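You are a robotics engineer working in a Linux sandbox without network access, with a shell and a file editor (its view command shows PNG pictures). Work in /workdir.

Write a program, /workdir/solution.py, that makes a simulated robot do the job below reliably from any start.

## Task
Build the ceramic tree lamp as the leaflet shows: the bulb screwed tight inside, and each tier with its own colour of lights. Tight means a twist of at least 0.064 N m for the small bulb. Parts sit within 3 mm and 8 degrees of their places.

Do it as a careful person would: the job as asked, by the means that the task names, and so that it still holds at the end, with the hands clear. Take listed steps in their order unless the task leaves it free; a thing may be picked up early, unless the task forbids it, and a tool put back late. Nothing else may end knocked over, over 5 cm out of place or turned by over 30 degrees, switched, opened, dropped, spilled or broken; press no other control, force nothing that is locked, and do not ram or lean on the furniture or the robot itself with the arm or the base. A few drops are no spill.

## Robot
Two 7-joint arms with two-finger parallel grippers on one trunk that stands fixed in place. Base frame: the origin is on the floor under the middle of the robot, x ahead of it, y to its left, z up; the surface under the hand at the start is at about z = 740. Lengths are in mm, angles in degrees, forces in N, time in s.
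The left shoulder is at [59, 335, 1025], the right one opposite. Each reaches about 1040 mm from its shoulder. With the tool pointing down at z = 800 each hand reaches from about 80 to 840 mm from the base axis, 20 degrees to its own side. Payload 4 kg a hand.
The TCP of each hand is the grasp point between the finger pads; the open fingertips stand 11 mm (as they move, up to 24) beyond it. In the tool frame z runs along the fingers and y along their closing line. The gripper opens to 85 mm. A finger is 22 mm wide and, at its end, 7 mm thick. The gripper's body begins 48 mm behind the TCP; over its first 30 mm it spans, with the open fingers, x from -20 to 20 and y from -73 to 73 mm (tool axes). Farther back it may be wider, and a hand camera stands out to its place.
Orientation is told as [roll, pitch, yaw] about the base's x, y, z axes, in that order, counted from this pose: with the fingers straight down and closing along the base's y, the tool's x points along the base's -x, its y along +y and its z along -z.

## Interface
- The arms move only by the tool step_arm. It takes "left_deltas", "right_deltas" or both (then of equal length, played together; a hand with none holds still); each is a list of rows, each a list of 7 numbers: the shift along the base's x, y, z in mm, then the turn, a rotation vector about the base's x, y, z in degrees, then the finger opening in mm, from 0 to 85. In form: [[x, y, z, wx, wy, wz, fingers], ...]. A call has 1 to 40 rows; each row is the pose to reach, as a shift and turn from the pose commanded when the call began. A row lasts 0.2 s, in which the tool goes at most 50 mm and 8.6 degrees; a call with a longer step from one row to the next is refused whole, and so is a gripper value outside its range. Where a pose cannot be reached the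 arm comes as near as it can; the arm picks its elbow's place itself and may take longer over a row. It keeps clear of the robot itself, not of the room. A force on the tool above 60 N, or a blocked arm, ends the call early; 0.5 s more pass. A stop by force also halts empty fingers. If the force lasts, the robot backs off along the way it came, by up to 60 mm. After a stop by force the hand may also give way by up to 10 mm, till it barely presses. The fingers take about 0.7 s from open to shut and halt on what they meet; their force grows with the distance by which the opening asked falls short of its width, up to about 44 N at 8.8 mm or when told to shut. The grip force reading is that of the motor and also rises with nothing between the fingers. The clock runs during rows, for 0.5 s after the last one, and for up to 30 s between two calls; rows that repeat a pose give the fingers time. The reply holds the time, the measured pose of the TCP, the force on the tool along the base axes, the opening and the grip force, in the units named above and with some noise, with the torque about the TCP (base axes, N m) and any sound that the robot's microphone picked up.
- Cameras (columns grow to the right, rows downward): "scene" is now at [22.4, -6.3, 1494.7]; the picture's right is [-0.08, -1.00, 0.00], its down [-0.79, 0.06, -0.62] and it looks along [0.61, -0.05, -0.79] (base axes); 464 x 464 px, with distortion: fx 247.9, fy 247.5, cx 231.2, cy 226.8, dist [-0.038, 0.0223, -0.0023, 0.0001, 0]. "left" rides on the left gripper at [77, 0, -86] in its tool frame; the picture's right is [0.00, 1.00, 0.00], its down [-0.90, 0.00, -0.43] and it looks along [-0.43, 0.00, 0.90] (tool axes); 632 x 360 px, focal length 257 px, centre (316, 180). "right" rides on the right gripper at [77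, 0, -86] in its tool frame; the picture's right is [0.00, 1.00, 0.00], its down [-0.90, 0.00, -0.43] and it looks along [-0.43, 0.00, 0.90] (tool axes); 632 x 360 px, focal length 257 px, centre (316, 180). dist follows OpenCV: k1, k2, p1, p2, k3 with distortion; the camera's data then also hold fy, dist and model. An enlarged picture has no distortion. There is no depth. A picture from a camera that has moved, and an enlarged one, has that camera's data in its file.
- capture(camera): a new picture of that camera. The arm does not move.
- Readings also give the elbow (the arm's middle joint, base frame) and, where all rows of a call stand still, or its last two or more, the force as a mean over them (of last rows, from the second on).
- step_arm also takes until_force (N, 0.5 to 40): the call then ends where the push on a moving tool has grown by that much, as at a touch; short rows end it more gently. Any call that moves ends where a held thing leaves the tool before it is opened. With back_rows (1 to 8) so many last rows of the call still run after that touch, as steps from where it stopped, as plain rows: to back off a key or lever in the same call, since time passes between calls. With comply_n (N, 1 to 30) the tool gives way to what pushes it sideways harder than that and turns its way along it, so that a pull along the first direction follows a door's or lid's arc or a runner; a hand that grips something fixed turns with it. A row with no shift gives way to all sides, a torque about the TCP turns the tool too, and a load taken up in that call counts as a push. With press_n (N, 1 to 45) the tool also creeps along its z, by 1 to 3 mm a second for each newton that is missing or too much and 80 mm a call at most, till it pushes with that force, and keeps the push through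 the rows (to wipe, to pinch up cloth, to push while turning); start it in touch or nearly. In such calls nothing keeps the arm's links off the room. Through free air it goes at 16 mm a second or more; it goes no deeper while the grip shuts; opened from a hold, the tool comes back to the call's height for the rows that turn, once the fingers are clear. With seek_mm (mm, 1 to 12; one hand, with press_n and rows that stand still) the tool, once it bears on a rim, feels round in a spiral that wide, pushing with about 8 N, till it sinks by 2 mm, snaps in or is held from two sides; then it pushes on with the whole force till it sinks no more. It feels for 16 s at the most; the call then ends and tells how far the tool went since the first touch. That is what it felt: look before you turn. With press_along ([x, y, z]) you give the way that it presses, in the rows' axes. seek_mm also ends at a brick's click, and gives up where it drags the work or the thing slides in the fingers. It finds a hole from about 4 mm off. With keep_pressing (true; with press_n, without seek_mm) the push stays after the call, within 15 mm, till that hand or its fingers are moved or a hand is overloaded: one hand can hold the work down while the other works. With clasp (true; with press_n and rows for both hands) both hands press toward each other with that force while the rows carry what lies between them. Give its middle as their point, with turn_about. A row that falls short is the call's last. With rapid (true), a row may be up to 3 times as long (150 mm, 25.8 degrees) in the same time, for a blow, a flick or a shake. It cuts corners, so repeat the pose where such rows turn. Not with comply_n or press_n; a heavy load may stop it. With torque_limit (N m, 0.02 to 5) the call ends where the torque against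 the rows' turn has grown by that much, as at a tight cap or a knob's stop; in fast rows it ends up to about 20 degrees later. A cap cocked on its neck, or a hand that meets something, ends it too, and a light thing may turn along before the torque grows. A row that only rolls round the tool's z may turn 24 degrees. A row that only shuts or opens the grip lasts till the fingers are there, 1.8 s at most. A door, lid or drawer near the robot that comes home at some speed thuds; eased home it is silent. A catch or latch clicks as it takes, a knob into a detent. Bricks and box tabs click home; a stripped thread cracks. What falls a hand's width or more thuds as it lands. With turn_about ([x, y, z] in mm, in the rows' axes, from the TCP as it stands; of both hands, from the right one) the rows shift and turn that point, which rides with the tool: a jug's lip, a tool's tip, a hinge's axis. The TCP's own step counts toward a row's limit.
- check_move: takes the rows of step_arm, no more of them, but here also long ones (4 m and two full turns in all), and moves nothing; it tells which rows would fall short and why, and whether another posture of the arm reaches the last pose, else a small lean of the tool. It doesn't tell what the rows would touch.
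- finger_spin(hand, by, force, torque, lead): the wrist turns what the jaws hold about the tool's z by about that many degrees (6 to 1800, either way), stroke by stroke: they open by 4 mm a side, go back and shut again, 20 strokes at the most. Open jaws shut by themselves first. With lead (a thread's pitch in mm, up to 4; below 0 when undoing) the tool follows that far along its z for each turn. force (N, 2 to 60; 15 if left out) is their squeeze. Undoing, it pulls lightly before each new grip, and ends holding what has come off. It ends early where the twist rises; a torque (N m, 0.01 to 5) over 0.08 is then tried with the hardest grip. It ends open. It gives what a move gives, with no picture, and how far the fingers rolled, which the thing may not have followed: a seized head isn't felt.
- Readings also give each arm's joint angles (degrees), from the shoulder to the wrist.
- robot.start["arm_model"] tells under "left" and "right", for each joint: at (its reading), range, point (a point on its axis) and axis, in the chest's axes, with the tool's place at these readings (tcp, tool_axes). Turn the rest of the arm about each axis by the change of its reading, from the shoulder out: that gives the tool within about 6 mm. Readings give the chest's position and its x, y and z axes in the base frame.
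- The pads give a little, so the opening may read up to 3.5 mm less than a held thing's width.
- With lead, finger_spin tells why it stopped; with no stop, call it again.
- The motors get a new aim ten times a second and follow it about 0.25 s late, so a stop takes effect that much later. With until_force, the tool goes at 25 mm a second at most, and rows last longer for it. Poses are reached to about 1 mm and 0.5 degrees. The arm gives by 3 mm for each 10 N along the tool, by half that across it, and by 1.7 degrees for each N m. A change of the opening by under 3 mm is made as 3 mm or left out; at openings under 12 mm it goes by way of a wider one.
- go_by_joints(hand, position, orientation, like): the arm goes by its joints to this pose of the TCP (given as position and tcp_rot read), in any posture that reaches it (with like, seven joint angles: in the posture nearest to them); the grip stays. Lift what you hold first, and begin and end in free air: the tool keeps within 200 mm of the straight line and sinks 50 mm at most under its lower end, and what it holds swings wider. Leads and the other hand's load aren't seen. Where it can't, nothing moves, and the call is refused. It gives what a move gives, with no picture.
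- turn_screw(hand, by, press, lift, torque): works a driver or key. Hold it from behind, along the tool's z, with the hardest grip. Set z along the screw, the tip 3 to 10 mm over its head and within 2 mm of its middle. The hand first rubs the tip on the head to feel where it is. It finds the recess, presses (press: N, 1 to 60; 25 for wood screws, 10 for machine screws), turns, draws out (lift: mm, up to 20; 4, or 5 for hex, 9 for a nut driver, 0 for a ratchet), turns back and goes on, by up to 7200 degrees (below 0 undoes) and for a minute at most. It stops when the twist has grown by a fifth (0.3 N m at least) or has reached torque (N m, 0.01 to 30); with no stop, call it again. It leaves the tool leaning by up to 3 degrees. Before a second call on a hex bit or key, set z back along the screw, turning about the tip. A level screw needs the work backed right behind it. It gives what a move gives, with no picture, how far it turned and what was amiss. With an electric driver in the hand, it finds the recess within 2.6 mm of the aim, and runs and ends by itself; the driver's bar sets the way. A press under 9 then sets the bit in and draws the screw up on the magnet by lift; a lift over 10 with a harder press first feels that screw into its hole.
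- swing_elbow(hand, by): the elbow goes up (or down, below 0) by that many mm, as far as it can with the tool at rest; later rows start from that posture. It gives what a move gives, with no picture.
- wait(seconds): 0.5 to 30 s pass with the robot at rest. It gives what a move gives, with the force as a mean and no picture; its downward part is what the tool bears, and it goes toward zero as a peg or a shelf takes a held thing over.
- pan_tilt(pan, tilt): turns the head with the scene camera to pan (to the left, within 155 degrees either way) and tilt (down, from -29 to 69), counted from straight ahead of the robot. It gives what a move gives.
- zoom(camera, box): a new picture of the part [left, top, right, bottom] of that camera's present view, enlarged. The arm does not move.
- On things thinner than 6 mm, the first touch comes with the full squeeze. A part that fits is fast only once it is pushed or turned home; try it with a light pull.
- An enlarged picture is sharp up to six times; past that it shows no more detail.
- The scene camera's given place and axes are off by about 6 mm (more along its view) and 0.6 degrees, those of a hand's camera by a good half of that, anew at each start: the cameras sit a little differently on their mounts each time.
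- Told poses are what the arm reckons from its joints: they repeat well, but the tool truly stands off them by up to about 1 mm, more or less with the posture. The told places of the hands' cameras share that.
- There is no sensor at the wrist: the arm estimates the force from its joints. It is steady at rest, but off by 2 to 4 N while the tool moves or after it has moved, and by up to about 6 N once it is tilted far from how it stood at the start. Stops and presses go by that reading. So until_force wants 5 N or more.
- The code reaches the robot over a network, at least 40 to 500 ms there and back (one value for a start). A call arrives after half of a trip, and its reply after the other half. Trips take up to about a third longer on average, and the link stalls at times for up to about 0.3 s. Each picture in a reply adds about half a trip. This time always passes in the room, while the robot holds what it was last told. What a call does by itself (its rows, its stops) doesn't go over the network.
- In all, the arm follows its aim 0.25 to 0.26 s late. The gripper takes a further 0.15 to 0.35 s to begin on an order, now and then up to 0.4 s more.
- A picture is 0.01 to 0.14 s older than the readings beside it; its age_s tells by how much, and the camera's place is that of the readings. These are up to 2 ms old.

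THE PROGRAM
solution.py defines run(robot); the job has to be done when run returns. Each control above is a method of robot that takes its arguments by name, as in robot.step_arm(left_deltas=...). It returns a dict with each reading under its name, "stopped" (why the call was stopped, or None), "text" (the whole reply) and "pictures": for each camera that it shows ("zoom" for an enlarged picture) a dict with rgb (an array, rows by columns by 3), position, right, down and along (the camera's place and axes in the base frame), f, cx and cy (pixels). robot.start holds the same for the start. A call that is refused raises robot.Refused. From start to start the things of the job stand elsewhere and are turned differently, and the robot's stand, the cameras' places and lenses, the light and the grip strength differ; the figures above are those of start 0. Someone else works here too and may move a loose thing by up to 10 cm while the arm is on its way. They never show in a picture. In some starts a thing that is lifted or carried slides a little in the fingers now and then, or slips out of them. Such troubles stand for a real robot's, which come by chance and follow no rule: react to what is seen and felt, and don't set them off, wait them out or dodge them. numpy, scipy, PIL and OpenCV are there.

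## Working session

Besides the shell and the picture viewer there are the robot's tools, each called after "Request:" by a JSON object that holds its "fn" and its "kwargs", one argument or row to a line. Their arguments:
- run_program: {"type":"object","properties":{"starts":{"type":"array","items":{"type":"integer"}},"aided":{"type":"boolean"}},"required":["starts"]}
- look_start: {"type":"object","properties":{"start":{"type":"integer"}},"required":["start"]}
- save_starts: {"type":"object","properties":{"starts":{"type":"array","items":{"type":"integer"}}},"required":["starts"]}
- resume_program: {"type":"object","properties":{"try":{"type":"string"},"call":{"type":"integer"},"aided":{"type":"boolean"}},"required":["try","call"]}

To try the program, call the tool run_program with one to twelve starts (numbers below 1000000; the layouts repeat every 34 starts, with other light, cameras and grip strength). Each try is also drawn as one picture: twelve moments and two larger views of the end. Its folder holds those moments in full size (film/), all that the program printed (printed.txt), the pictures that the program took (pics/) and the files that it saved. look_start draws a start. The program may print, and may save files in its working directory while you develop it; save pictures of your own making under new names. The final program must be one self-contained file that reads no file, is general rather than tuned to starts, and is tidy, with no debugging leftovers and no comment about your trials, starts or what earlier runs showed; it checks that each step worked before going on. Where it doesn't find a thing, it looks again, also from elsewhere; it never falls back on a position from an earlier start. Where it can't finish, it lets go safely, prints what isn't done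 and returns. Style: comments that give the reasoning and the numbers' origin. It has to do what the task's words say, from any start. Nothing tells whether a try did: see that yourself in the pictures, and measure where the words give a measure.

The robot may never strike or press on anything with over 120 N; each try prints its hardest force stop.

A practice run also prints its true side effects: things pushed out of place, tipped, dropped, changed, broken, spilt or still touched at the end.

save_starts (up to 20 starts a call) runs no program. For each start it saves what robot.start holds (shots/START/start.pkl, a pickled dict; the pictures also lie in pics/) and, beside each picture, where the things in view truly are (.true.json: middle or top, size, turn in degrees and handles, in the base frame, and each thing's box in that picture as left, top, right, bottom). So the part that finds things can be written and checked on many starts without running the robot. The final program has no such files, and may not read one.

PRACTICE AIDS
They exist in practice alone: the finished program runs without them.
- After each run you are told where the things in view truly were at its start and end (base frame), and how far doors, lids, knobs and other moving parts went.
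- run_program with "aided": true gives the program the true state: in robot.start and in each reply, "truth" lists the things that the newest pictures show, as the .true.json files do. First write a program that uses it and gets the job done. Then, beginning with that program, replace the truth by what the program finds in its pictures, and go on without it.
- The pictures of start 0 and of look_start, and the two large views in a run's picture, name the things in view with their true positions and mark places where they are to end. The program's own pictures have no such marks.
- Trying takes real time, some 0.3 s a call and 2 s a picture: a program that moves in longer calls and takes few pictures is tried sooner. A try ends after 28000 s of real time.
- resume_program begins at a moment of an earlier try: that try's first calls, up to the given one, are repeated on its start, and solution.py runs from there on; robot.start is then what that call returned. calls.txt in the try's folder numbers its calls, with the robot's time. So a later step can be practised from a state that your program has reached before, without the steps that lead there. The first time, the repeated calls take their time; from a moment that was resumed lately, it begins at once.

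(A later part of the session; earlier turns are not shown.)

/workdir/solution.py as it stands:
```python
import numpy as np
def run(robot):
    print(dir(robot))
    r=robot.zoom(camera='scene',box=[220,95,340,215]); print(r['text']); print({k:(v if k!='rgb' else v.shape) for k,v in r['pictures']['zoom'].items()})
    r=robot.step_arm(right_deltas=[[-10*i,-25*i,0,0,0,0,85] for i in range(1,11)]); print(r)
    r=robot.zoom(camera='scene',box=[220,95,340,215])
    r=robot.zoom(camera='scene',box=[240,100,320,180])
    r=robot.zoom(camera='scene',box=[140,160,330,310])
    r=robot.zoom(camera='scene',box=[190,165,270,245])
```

View /workdir/dev/sheet1.png

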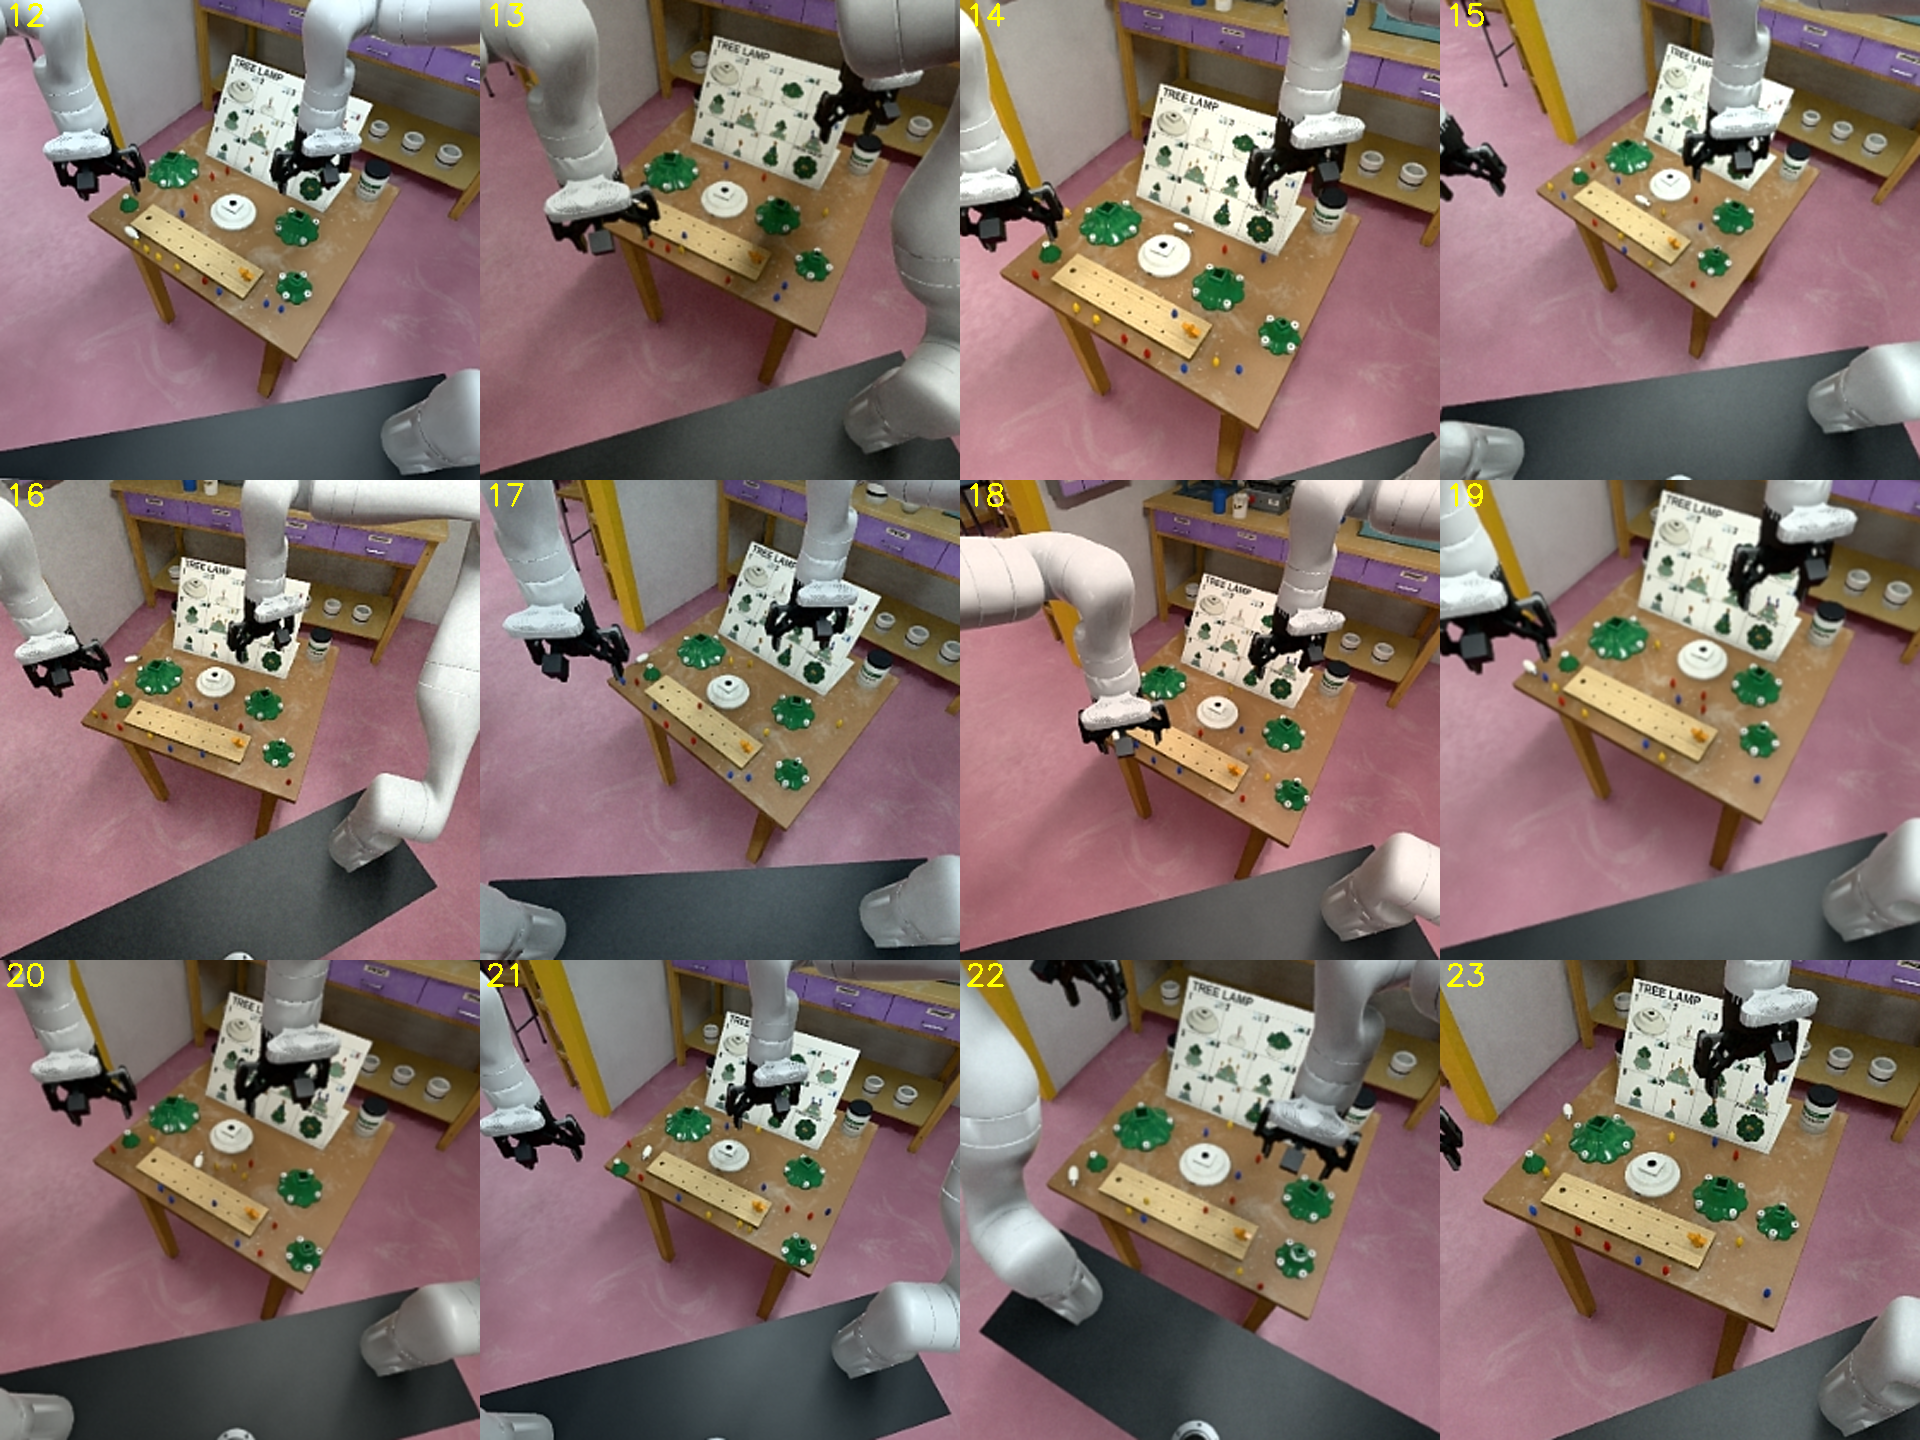

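View /workdir/dev/sheet2.png

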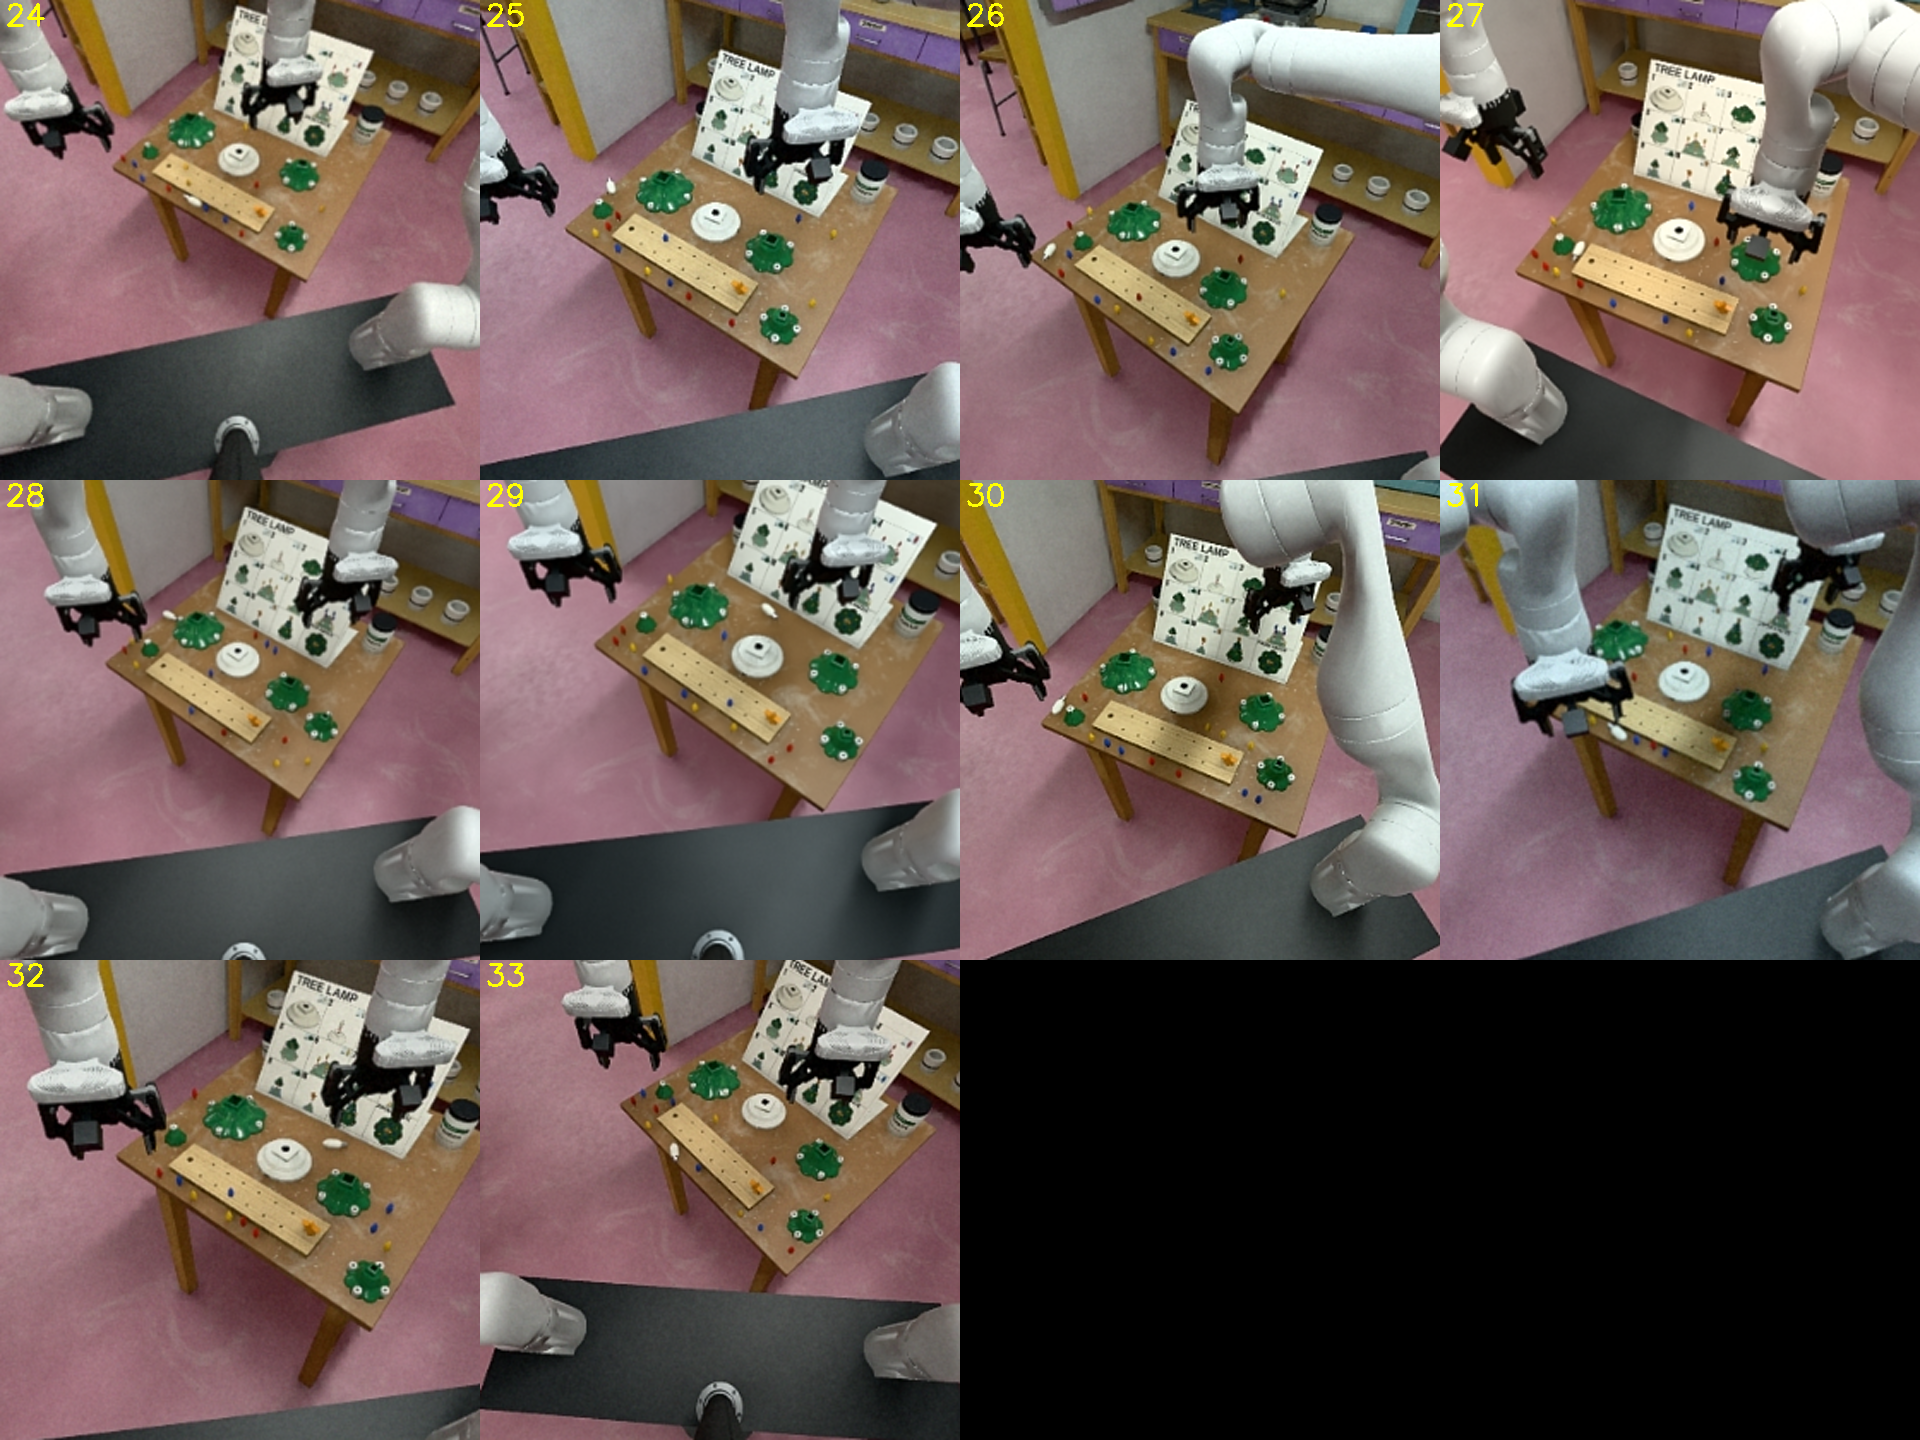

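```bash
cd /workdir; cat > dev/lib0.py <<'E'
import numpy as np, pickle, math
from scipy.spatial.transform import Rotation as Rot
R0=np.diag([-1.,1,-1])
def rpy(a): return Rot.from_euler('xyz',a,degrees=True).as_matrix()@R0
def tool(az,tilt=0,flip=False):
    """tool leaning towards azimuth az by tilt; camera on far side unless flip"""
    R=Rot.from_euler('z',az,degrees=True).as_matrix()@Rot.from_euler('y',-tilt,degrees=True).as_matrix()@R0
    return R if flip else R@np.diag([-1.,-1,1])
class B:
    def __init__(s,robot):
        s.r=robot; s.last=robot.start; s.g={h:min(85,robot.start[h+'_grip_width']) for h in('left','right')}; s.n=0; s.pics=[]
    def pose(s,h): return np.array(s.last[h+'_position']),rpy(s.last[h+'_tcp_rot'])
    def move(s,h,p=None,R=None,g=None,v=40,w=8,long=False,**kw):
        p0,Ra=s.pose(h)
        p=p0 if p is None else np.array(p,float); R=Ra if R is None else R
        if g is not None: s.g[h]=g
        rv=Rot.from_matrix(R@Ra.T).as_rotvec(degrees=True)
        if long: rv=rv*(1-360/np.linalg.norm(rv))
        n=int(max(1,math.ceil(np.linalg.norm(p-p0)/v),math.ceil(np.linalg.norm(rv)/w)))
        n=min(n,40)
        rows=[[*((p-p0)*i/n),*(rv*i/n),s.g[h]] for i in range(1,n+1)]
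        s.last=s.r.step_arm(**{h+'_deltas':[[float(x) for x in r] for r in rows]},**kw)
        s.show(h,p); return s.last
    def show(s,h,p=None):
        l=s.last
        print(h,l[h+'_position'],None if p is None else np.round(p,1),l[h+'_tcp_rot'],'q',l[h+'_joint angles'],'F',l[h+'_ft_force'],l[h+'_wrist_torque'],'g',l[h+'_grip_width'],l[h+'_grasp_force'],l['stopped'], '|', ' / '.join(x for x in l['text'].split('\n') if not x.startswith(('left_','right_','chest','head','time'))))
    def turn(s,h,deg):
        p,R=s.pose(h); n=math.ceil(abs(deg)/8)
        s.last=s.r.step_arm(**{h+'_deltas':[[0,0,0,0,0,deg*i/n,s.g[h]] for i in range(1,n+1)]}); s.show(h)
    def cam(s,h):
        p,R=s.pose(h)
        return dict(position=p+R@[77,0,-86],right=R@[0,1,0],down=R@[-.9028,0,-.43],along=R@[-.43,0,.9028],f=s.r.start['pictures'][h]['f'] if h in s.r.start.get('pictures',{}) else 256.6,cx=316,cy=180)
    def zoom(s,h,P,half,name=None):
        c=s.cam(h); d=np.array(P)-c['position']; z=d@c['along']
        u=c['cx']+c['f']*(d@c['right'])/z; v=c['cy']+c['f']*(d@c['down'])/z; a=c['f']*half/z
        box=[int(max(0,u-a*1.75)),int(max(0,v-a)),int(min(632,u+a*1.75)),int(min(360,v+a))]
        r=s.r.zoom(camera=h,box=box); pic=r['pictures']['zoom']
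        s.pics.append((name,pic,s.pose(h),r.get('truth'))); pickle.dump(s.pics,open('pics.pkl','wb'))
        return pic
    def look(s,h,P,az,tilt,dist,flip=False,**kw):
        R=tool(az,tilt,flip); al=R@np.array([-.43,0,.9028]); al=Rot.from_rotvec(R[:,1]*math.radians(12)).apply(al) 
        p=np.array(P)-al*dist-R@[77,0,-86]
        return s.move(h,p,R,**kw)
E
cat > dev/e1.py <<'E'
def run(robot):
    b=B(robot)
    b.turn('right',90); b.turn('right',90)
    b.turn('left',90);b.turn('left',90)
    for nm,P,half in (('small',[385,-220,770],55),('medium',[573,-322,770],70),('base',[698,-122,770],70),('star',[474,-60,775],40)):
        b.look('right',P,10,13,240); b.zoom('right',P,half,nm)
        b.look('right',np.array(P),10,25,240,flip=False) if False else None
    b.look('right',[857,6,770],20,25,260); b.zoom('right',[857,6,770],90,'large')
    b.move('right',[450,-350,1000],tool(0))
    b.look('left',[765,215,760],-10,13,220); b.zoom('left',[765,215,760],50,'tip')
    b.look('left',[540,50,750],-10,13,220); b.zoom('left',[540,50,750],50,'bulb')
    r=robot.capture(camera='left'); print(r['truth'])
E
cat dev/lib0.py dev/e1.py > solution.py
```

```text
(no output)
```

Request:
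{"fn": "run_program", "kwargs": {
  "starts": [0],
  "aided": true
}}

```text
start 0: the program ran to its end; ended at 21 s after 20 calls; force stops 0; side effects: none; picture: runs/005_start0/film.png
truly, at the start (base frame, mm): lamp base middle [698.0, -122.0, 763.0], turned -134.0 degrees; large tree tier middle [857.0, 6.0, 770.0], turned 5.0 degrees; red twist light middle [422.0, -84.0, 758.0], turned 122.0 degrees; red twist light middle [637.0, -239.0, 758.0], turned -33.0 degrees; red twist light middle [756.0, 132.0, 758.0], turned -130.0 degrees; red twist light middle [805.0, 167.0, 758.0], turned 35.0 degrees; medium tree tier middle [573.0, -322.0, 769.0], turned 138.0 degrees; yellow twist light middle [783.0, -202.0, 758.0], turned -106.0 degrees; yellow twist light middle [704.0, -246.0, 758.0], turned -66.0 degrees; yellow twist light middle [366.0, -132.0, 758.0], turned 110.0 degrees; yellow twist light middle [513.0, -232.0, 758.0], turned 171.0 degrees; small tree tier middle [385.0, -220.0, 768.0], turned 39.0 degrees; blue twist light middle [588.0, 15.0, 765.0], turned -135.0 degrees; blue twist light middle [450.0, -327.0, 758.0], turned -145.0 degrees; blue twist light middle [611.0, -174.0, 758.0], turned -149.0 degrees; blue twist light middle [568.0, -184.0, 758.0], turned -42.0 degrees
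truly, at the end (base frame, mm): lamp base middle [698.0, -122.0, 763.0], turned -134.0 degrees; large tree tier middle [857.0, 6.0, 770.0], turned 5.0 degrees; red twist light middle [422.0, -84.0, 758.0], turned 122.0 degrees; red twist light middle [637.0, -239.0, 758.0], turned -33.0 degrees; red twist light middle [756.0, 132.0, 758.0], turned -130.0 degrees; medium tree tier middle [573.0, -322.0, 769.0], turned 138.0 degrees; yellow twist light middle [783.0, -202.0, 758.0], turned -106.0 degrees; yellow twist light middle [704.0, -246.0, 758.0], turned -66.0 degrees; yellow twist light middle [366.0, -132.0, 758.0], turned 110.0 degrees; yellow twist light middle [513.0, -232.0, 758.0], turned 171.0 degrees; small tree tier middle [385.0, -220.0, 768.0], turned 39.0 degrees; blue twist light middle [588.0, 15.0, 765.0], turned -135.0 degrees; blue twist light middle [450.0, -327.0, 758.0], turned -145.0 degrees; blue twist light middle [611.0, -174.0, 758.0], turned -149.0 degrees; blue twist light middle [568.0, -184.0, 758.0], turned -42.0 degrees; tree tip middle [737.0, 208.0, 761.0], turned -159.0 degrees
2.6, 103.0, 7.6, 35.0, -31.5] F [0.6, 2.0, -1.3] [-0.29, 0.01, -0.01] g 85.2 0.0 None | left joints allow a turn about the tool's z of: [250.0, -210.0]
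[{'name': 'lamp base', 'centre': [698.0, -122.0, 763.0], 'size': [126.0, 126.0, 46.0], 'yaw': -134.0, 'tilt': 0, 'foot_top_z': [740.0, 786.0]}, {'name': 'large tree tier', 'centre': [857.0, 6.0, 770.0], 'size': [155.0, 155.0, 60.0], 'yaw': 5.0, 'tilt': 0, 'foot_top_z': [740.0, 800.0]}, {'name': 'red twist light', 'centre': [422.0, -84.0, 758.0], 'size': [13.0, 13.0, 37.0], 'yaw': 122.0, 'tilt': 0, 'foot_top_z': [740.0, 777.0]}, {'name': 'red twist light', 'centre': [637.0, -239.0, 758.0], 'size': [13.0, 13.0, 37.0], 'yaw': -33.0, 'tilt': 0, 'foot_top_z': [740.0, 777.0]}, {'name': 'red twist light', 'centre': [756.0, 132.0, 758.0], 'size': [13.0, 13.0, 37.0], 'yaw': -130.0, 'tilt': 0, 'foot_top_z': [740.0, 777.0]}, {'name': 'red twist light', 'centre': [805.0, 167.0, 758.0], 'size': [13.0, 13.0, 37.0], 'yaw': 35.0, 'tilt': 0, 'foot_top_z': [740.0, 777.0]}, {'name': 'medium tree tier', 'centre': [573.0, -322.0, 769.0], 'size': [124.0, 124.0, 58.0], 'yaw': 138.0, 'tilt': 0, 'foot_top_z': [740.0, 798.0]}, {'name': 'yellow twist light', 'centre': [783.0, -202.0, 758.0], 'size': [13.0, 13.0, 37.0], 'yaw': -106.0, 'tilt': 0, 'foot_top_z': [740.0, 777.0]}, {'name': 'yellow twist light', 'centre': [704.0, -246.0, 758.0], 'size': [13.0, 13.0, 37.0], 'yaw': -66.0, 'tilt': 0, 'foot_top_z': [740.0, 777.0]}, {'name': 'yellow twist light', 'centre': [366.0, -132.0, 758.0], 'size': [13.0, 13.0, 37.0], 'yaw': 110.0, 'tilt': 0, 'foot_top_z': [740.0, 777.0]}, {'name': 'yellow twist light', 'centre': [513.0, -232.0, 758.0], 'size': [13.0, 13.0, 37.0], 'yaw': 171.0, 'tilt': 0, 'foot_top_z': [740.0, 777.0]}, {'name': 'small tree tier', 'centre': [385.0, -220.0, 768.0], 'size': [87.0, 87.0, 56.0], 'yaw': 39.0, 'tilt': 0, 'foot_top_z': [740.0, 796.0]}, {'name': 'blue twist light', 'centre': [588.0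, 15.0, 765.0], 'size': [13.0, 13.0, 37.0], 'yaw': -135.0, 'tilt': 0, 'foot_top_z': [747.0, 784.0]}, {'name': 'blue twist light', 'centre': [450.0, -327.0, 758.0], 'size': [13.0, 13.0, 37.0], 'yaw': -145.0, 'tilt': 0, 'foot_top_z': [740.0, 777.0]}, {'name': 'blue twist light', 'centre': [611.0, -174.0, 758.0], 'size': [13.0, 13.0, 37.0], 'yaw': -149.0, 'tilt': 0, 'foot_top_z': [740.0, 777.0]}, {'name': 'blue twist light', 'centre': [568.0, -184.0, 758.0], 'size': [13.0, 13.0, 37.0], 'yaw': -42.0, 'tilt': 0, 'foot_top_z': [740.0, 777.0]}]
```

```bash
cd /workdir; cut -c1-330 runs/005_start0/printed.txt | head -20; ls runs/005_start0 runs/005_start0/pics; cat > dev/mont.py <<'E'
import sys,glob
from PIL import Image, ImageDraw
def mont(files,out='/workdir/dev/z.png',cols=3,w=632):
    a=[Image.open(f).convert('RGB') for f in files]
    a=[x.resize((w,int(x.height*w/x.width)),Image.LANCZOS) for x in a]
    h=max(x.height for x in a); rows=(len(a)+cols-1)//cols
    W=Image.new('RGB',(w*cols,h*rows))
    for i,x in enumerate(a):
        ImageDraw.Draw(x).text((3,3),files[i].split('/')[-1],fill=(255,255,0))
        W.paste(x,((i%cols)*w,(i//cols)*h))
    W.save(out)
if __name__=='__main__':
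    mont(sys.argv[3:],cols=int(sys.argv[1]),w=int(sys.argv[2]))
E
python3 dev/mont.py 3 632 runs/005_start0/pics/*zoom.png runs/005_start0/pics/020_left.png
```

```text
right [467.2, -275.7, 1032.0] None [0.0, 0.0, 67.4] q [-30.6, 67.5, -120.1, 90.1, 64.3, 117.5, 175.4] F [0.2, -0.6, -0.6] [0.11, 0.13, -0.03] g 85.2 0.0 None | right hand out of reach, approached as far as the arm can: row 10 (row 10: joint 6, 7 at its end (1 is at the shoulder); short by 1.0 mm and 8.0 degrees) / right joints a
right [466.6, -274.5, 1031.9] None [0.0, 0.1, 67.4] q [-30.4, 67.3, -119.9, 90.2, 64.2, 117.4, 175.1] F [0.7, 0.4, -1.2] [-0.02, 0.12, -0.04] g 85.2 0.0 None | right hand out of reach, approached as far as the arm can: row 1 (row 1: joint 6, 7 at its end (1 is at the shoulder); short by 1.0 mm and 7.0 degrees) / right joints all
left [504.8, 200.6, 1023.0] None [0.0, -0.1, 90.3] q [2.0, 24.0, -21.4, 82.1, 8.9, 75.6, 65.8] F [0.0, 0.8, 0.3] [-0.21, -0.26, -0.11] g 85.2 0.0 None | left joints allow a turn about the tool's z of: [150.0, -300.0]
left [504.4, 201.6, 1023.3] None [0.3, 0.0, -180.0] q [14.0, 22.3, -2.6, 82.8, 0.7, 74.9, -16.6] F [-0.1, 1.2, 0.8] [-0.09, -0.06, 0.05] g 85.2 0.2 None | left joints allow a turn about the tool's z of: [240.0, -210.0]
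right [464.6, -273.8, 1030.0] [ 332.1 -229.3  908.9] [-0.5, -0.1, 68.4] q [-30.6, 67.5, -120.2, 91.3, 64.3, 117.0, 175.4] F [1.4, 0.4, -0.3] [-0.12, 0.18, -0.06] g 85.2 0.0 None | right hand out of reach, approached as far as the arm can: row 1 (row 1: joint 6, 7 at its end (1 is at the shoulder); short by 9.0 mm and 7.0 degrees
right [464.4, -273.8, 1028.9] [ 520.1 -331.3  908.9] [-0.4, -0.1, 68.9] q [-30.6, 67.7, -120.2, 91.4, 64.4, 117.1, 175.8] F [1.0, -0.6, -0.7] [0.04, 0.16, 0.01] g 85.2 0.1 None | right hand out of reach, approached as far as the arm can: row 1 (row 1: joint 6, 7 at its end (1 is at the shoulder); short by 9.0 mm and 7.0 degrees)
right [463.8, -272.3, 1028.3] [ 645.1 -131.3  908.9] [-0.5, -0.1, 68.9] q [-30.5, 67.6, -120.1, 91.6, 64.3, 116.9, 175.5] F [0.8, -0.7, -1.7] [0.02, 0.03, 0.0] g 85.2 0.1 None | right hand out of reach, approached as far as the arm can: row 1 (row 1: joint 6, 7 at its end (1 is at the shoulder); short by 15.0 mm and 7.0 degrees)
right [463.0, -270.5, 1027.3] [421.1 -69.3 913.9] [-0.9, -0.2, 69.9] q [-30.0, 68.2, -121.0, 92.3, 65.0, 117.4, 175.4] F [0.5, -0.3, -1.2] [-0.04, -0.02, -0.13] g 85.2 0.0 None | right hand out of reach, approached as far as the arm can: row 1 (row 1: joint 6, 7 at its end (1 is at the shoulder); short by 12.0 mm and 7.0 degrees
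right [463.4, -268.8, 1025.8] [776.7 -23.2 914.3] [-0.9, -0.2, 69.9] q [-29.8, 68.3, -120.8, 92.4, 65.0, 117.2, 175.3] F [1.1, -0.4, -1.7] [-0.03, 0.06, -0.11] g 85.2 0.0 None | right hand out of reach, approached as far as the arm can: row 1 (row 1: joint 6, 7 at its end (1 is at the shoulder); short by 23.0 mm and 7.0 degrees)
right [462.2, -268.9, 1025.9] [ 450. -350. 1000.] [-0.9, -0.2, 70.4] q [-29.8, 68.3, -120.9, 92.6, 64.9, 117.3, 175.6] F [1.6, -0.4, -1.1] [0.05, 0.16, -0.06] g 85.2 0.0 None | right hand out of reach, approached as far as the arm can: row 1 (row 1: joint 6, 7 at its end (1 is at the shoulder); short by 6.0 mm and 8.0 degrees) /
left [712.3, 224.7, 878.4] [711.9 224.4 878.9] [-0.2, 12.7, 170.1] q [7.4, 47.0, -3.4, 67.8, 3.2, 52.6, -1.2] F [0.0, 0.9, 0.8] [-0.14, -0.12, -0.08] g 85.2 0.0 None | left joints allow a turn about the tool's z of: [210.0, -210.0]
left [487.4, 59.7, 868.9] [486.9  59.4 868.9] [-0.1, 13.0, 170.3] q [37.5, 30.5, 2.6, 103.0, 7.6, 35.0, -31.5] F [0.6, 2.0, -1.3] [-0.29, 0.01, -0.01] g 85.2 0.0 None | left joints allow a turn about the tool's z of: [250.0, -210.0]
[{'name': 'lamp base', 'centre': [698.0, -122.0, 763.0], 'size': [126.0, 126.0, 46.0], 'yaw': -134.0, 'tilt': 0, 'foot_top_z': [740.0, 786.0]}, {'name': 'large tree tier', 'centre': [857.0, 6.0, 770.0], 'size': [155.0, 155.0, 60.0], 'yaw': 5.0, 'tilt': 0, 'foot_top_z': [740.0, 800.0]}, {'name': 'red twist light', 'centre': [422.
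runs/005_start0:
calls.txt
film
film.png
pics
pics.pkl
printed.txt
solution.py

runs/005_start0/pics:
000_left.json
000_left.png
000_right.json
000_right.png
000_scene.json
000_scene.png
007_zoom.json
007_zoom.png
009_zoom.json
009_zoom.png
012_zoom.json
012_zoom.png
014_zoom.json
014_zoom.png
016_zoom.json
016_zoom.png
020_zoom.json
020_zoom.png
022_zoom.json
022_zoom.png
023_left.json
023_left.pngTraceback (most recent call last):
  File "/workdir/dev/mont.py", line 13, in <module>
    mont(sys.argv[3:],cols=int(sys.argv[1]),w=int(sys.argv[2]))
    ~~~~^^^^^^^^^^^^^^^^^^^^^^^^^^^^^^^^^^^^^^^^^^^^^^^^^^^^^^^
  File "/workdir/dev/mont.py", line 4, in mont
    a=[Image.open(f).convert('RGB') for f in files]
       ~~~~~~~~~~^^^
    fp = builtins.open(filename, "rb")
FileNotFoundError: [Errno 2] No such file or directory: 'runs/005_start0/pics/020_left.png'
```

View /workdir/dev/z.png

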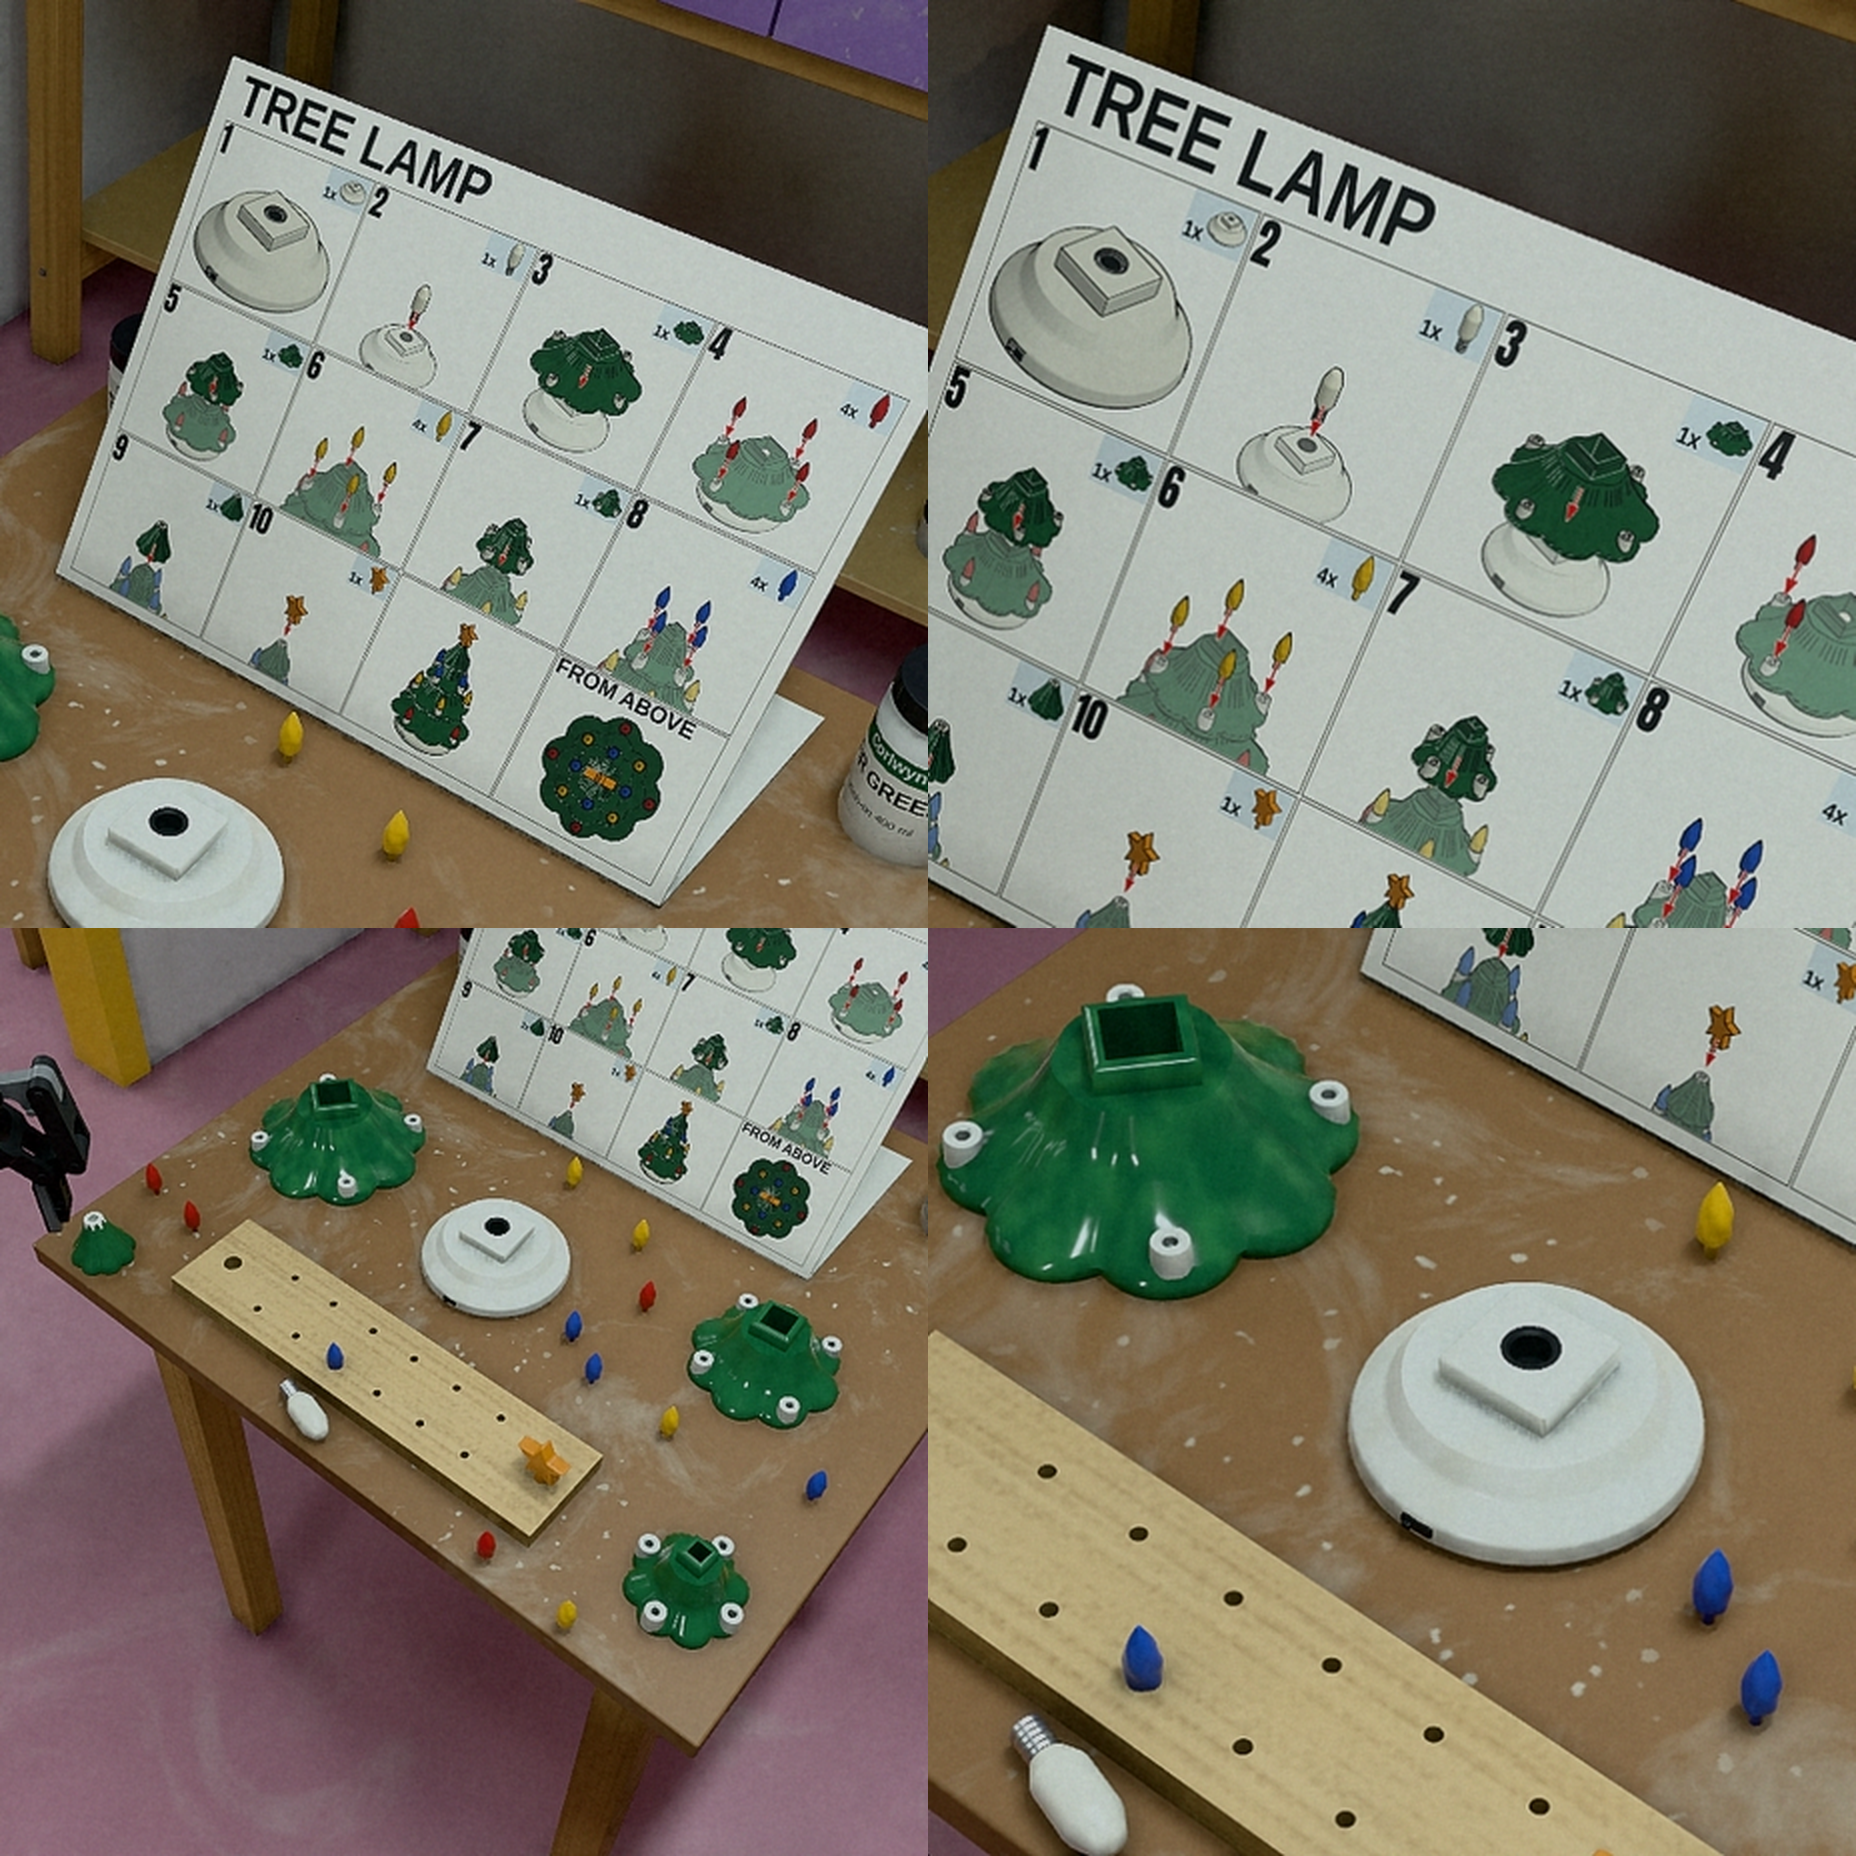

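```bash
cd /workdir; cat > dev/e1.py <<'E'
def run(robot):
    b=B(robot)
    b.turn('right',-90); b.turn('right',-90)
    b.turn('left',90);b.turn('left',90)
    for nm,P,half in (('small',[385,-220,770],55),('medium',[573,-322,770],70),('base',[698,-122,770],70),('star',[474,-60,775],40)):
        b.look('right',P,10,13,240); b.zoom('right',P,half,nm)
    b.look('right',[857,6,770],20,22,260); b.zoom('right',[857,6,770],90,'large')
    b.move('right',[450,-350,1000],tool(0))
    b.look('left',[737,208,760],-10,13,220); b.zoom('left',[737,208,760],36,'tip')
    b.look('left',[737,208,760],-10,0,220,); b.zoom('left',[737,208,760],36,'tip')
    b.look('left',[540,50,750],-10,13,220); b.zoom('left',[540,30,750],45,'bulb')
    b.zoom('left',[588,15,770],25,'light')
E
cat dev/lib0.py dev/e1.py > solution.py
```

```text
(no output)
```

Request:
{"fn": "run_program", "kwargs": {
  "starts": [0]
}}

```text
start 0: the program ran to its end; ended at 33 s after 22 calls; force stops 0; side effects: none; picture: runs/006_start0/film.png
truly, at the start (base frame, mm): lamp base middle [698.0, -122.0, 763.0], turned -134.0 degrees; large tree tier middle [857.0, 6.0, 770.0], turned 5.0 degrees; red twist light middle [422.0, -84.0, 758.0], turned 122.0 degrees; red twist light middle [637.0, -239.0, 758.0], turned -33.0 degrees; red twist light middle [756.0, 132.0, 758.0], turned -130.0 degrees; red twist light middle [805.0, 167.0, 758.0], turned 35.0 degrees; medium tree tier middle [573.0, -322.0, 769.0], turned 138.0 degrees; yellow twist light middle [783.0, -202.0, 758.0], turned -106.0 degrees; yellow twist light middle [704.0, -246.0, 758.0], turned -66.0 degrees; yellow twist light middle [366.0, -132.0, 758.0], turned 110.0 degrees; yellow twist light middle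 [513.0, -232.0, 758.0], turned 171.0 degrees; small tree tier middle [385.0, -220.0, 768.0], turned 39.0 degrees; blue twist light middle [588.0, 15.0, 765.0], turned -135.0 degrees; blue twist light middle [450.0, -327.0, 758.0], turned -145.0 degrees; blue twist light middle [611.0, -174.0, 758.0], turned -149.0 degrees; blue twist light middle [568.0, -184.0, 758.0], turned -42.0 degrees
truly, at the end (base frame, mm): lamp base middle [698.0, -122.0, 763.0], turned -134.0 degrees; large tree tier middle [857.0, 6.0, 770.0], turned 5.0 degrees; red twist light middle [422.0, -84.0, 758.0], turned 122.0 degrees; red twist light middle [637.0, -239.0, 758.0], turned -33.0 degrees; red twist light middle [756.0, 132.0, 758.0], turned -130.0 degrees; red twist light middle [805.0, 167.0, 758.0], turned 35.0 degrees; medium tree tier middle [573.0, -322.0, 769.0], turned 138.0 degrees; yellow twist light middle [783.0, -202.0, 758.0], turned -106.0 degrees; yellow twist light middle [704.0, -246.0, 758.0], turned -66.0 degrees; yellow twist light middle [366.0, -132.0, 758.0], turned 110.0 degrees; yellow twist light middle [513.0, -232.0, 758.0], turned 171.0 degrees; small tree tier middle [385.0, -220.0, 768.0], turned 39.0 degrees; blue twist light middle [588.0, 15.0, 765.0], turned -135.0 degrees; blue twist light middle [450.0, -327.0, 758.0], turned -145.0 degrees; blue twist light middle [611.0, -174.0, 758.0], turned -149.0 degrees; blue twist light middle [568.0, -184.0, 758.0], turned -42.0 degrees
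.4, 82.2, 8.9, 75.6, 65.9] F [-0.6, 1.5, -0.5] [-0.26, -0.27, -0.02] g 85.2 0.2 None | left joints allow a turn about the tool's z of: [150.0, -300.0]
left [504.4, 200.9, 1023.0] None [-0.1, 0.0, -179.8] q [14.4, 22.3, -2.5, 82.7, 1.0, 75.0, -17.1] F [-1.4, 0.6, 0.5] [0.03, -0.4, 0.05] g 85.2 0.1 None | left joints allow a turn about the tool's z of: [240.0, -210.0]
right [332.2, -229.1, 909.1] [ 332.1 -229.3  908.9] [0.2, 13.0, -170.1] q [-14.5, 3.7, -39.4, 135.4, 11.8, 29.7, -24.4] F [1.6, -0.6, -0.6] [0.05, 0.22, 0.11] g 85.2 0.1 None | right joints allow a turn about the tool's z of: [150.0, -290.0]
right [519.4, -332.2, 908.6] [ 520.1 -331.3  908.9] [-0.2, 13.0, -170.1] q [-26.8, 25.5, -33.4, 108.6, 19.3, 38.1, -6.5] F [0.4, -0.8, -1.5] [0.01, 0.17, -0.03] g 85.2 0.0 None | right joints allow a turn about the tool's z of: [250.0, -220.0]
right [645.5, -130.5, 909.3] [ 645.1 -131.3  908.9] [0.1, 12.8, -170.1] q [5.5, 42.7, -26.9, 75.6, 26.1, 54.7, -27.5] F [0.8, -0.1, -1.3] [0.09, 0.14, -0.02] g 85.2 0.1 None | right joints allow a turn about the tool's z of: [200.0, -220.0]
right [420.3, -69.5, 914.0] [421.1 -69.3 913.9] [0.1, 13.6, -169.6] q [20.2, 22.5, -26.9, 110.2, 27.2, 41.3, -53.3] F [0.8, 0.2, -0.3] [0.1, 0.18, -0.09] g 85.2 0.0 None | right joints allow a turn about the tool's z of: [210.0, -270.0]
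right [784.3, -19.9, 918.5] [783.9 -20.6 918.5] [-0.4, 21.4, -160.4] q [16.4, 61.8, -27.5, 35.6, 28.7, 65.0, -13.6] F [0.5, -0.2, -1.9] [-0.1, 0.03, 0.09] g 85.2 0.1 None | right joints allow a turn about the tool's z of: [170.0, -190.0]
right [449.7, -350.7, 1000.1] [ 450. -350. 1000.] [0.0, 0.5, -179.8] q [-29.2, 16.6, -33.5, 98.8, 9.9, 67.0, -6.9] F [1.1, -1.3, 0.2] [0.2, 0.22, -0.02] g 85.2 0.0 None | right joints allow a turn about the tool's z of: [180.0, -240.0]
left [685.1, 217.1, 879.3] [683.9 217.4 878.9] [0.0, 12.7, 169.8] q [8.2, 43.8, -3.6, 74.4, 3.4, 49.3, -2.2] F [-0.9, 1.0, 1.8] [-0.16, -0.14, -0.06] g 85.2 0.1 None | left joints allow a turn about the tool's z of: [210.0, -210.0]
left [710.6, 212.3, 888.0] [711.6 212.5 887.9] [0.1, 0.2, 170.2] q [9.1, 56.7, -3.0, 44.1, 2.5, 79.0, -1.4] F [0.2, 0.6, 0.3] [-0.2, -0.04, 0.02] g 85.2 0.2 None | left joints allow a turn about the tool's z of: [190.0, -190.0]
left [487.4, 60.0, 869.4] [486.9  59.4 868.9] [0.0, 13.1, 170.1] q [36.7, 30.5, 1.6, 103.0, 8.4, 35.0, -31.9] F [-0.3, 0.9, 1.1] [-0.09, -0.04, -0.02] g 85.2 0.0 None | left joints allow a turn about the tool's z of: [250.0, -210.0]
```

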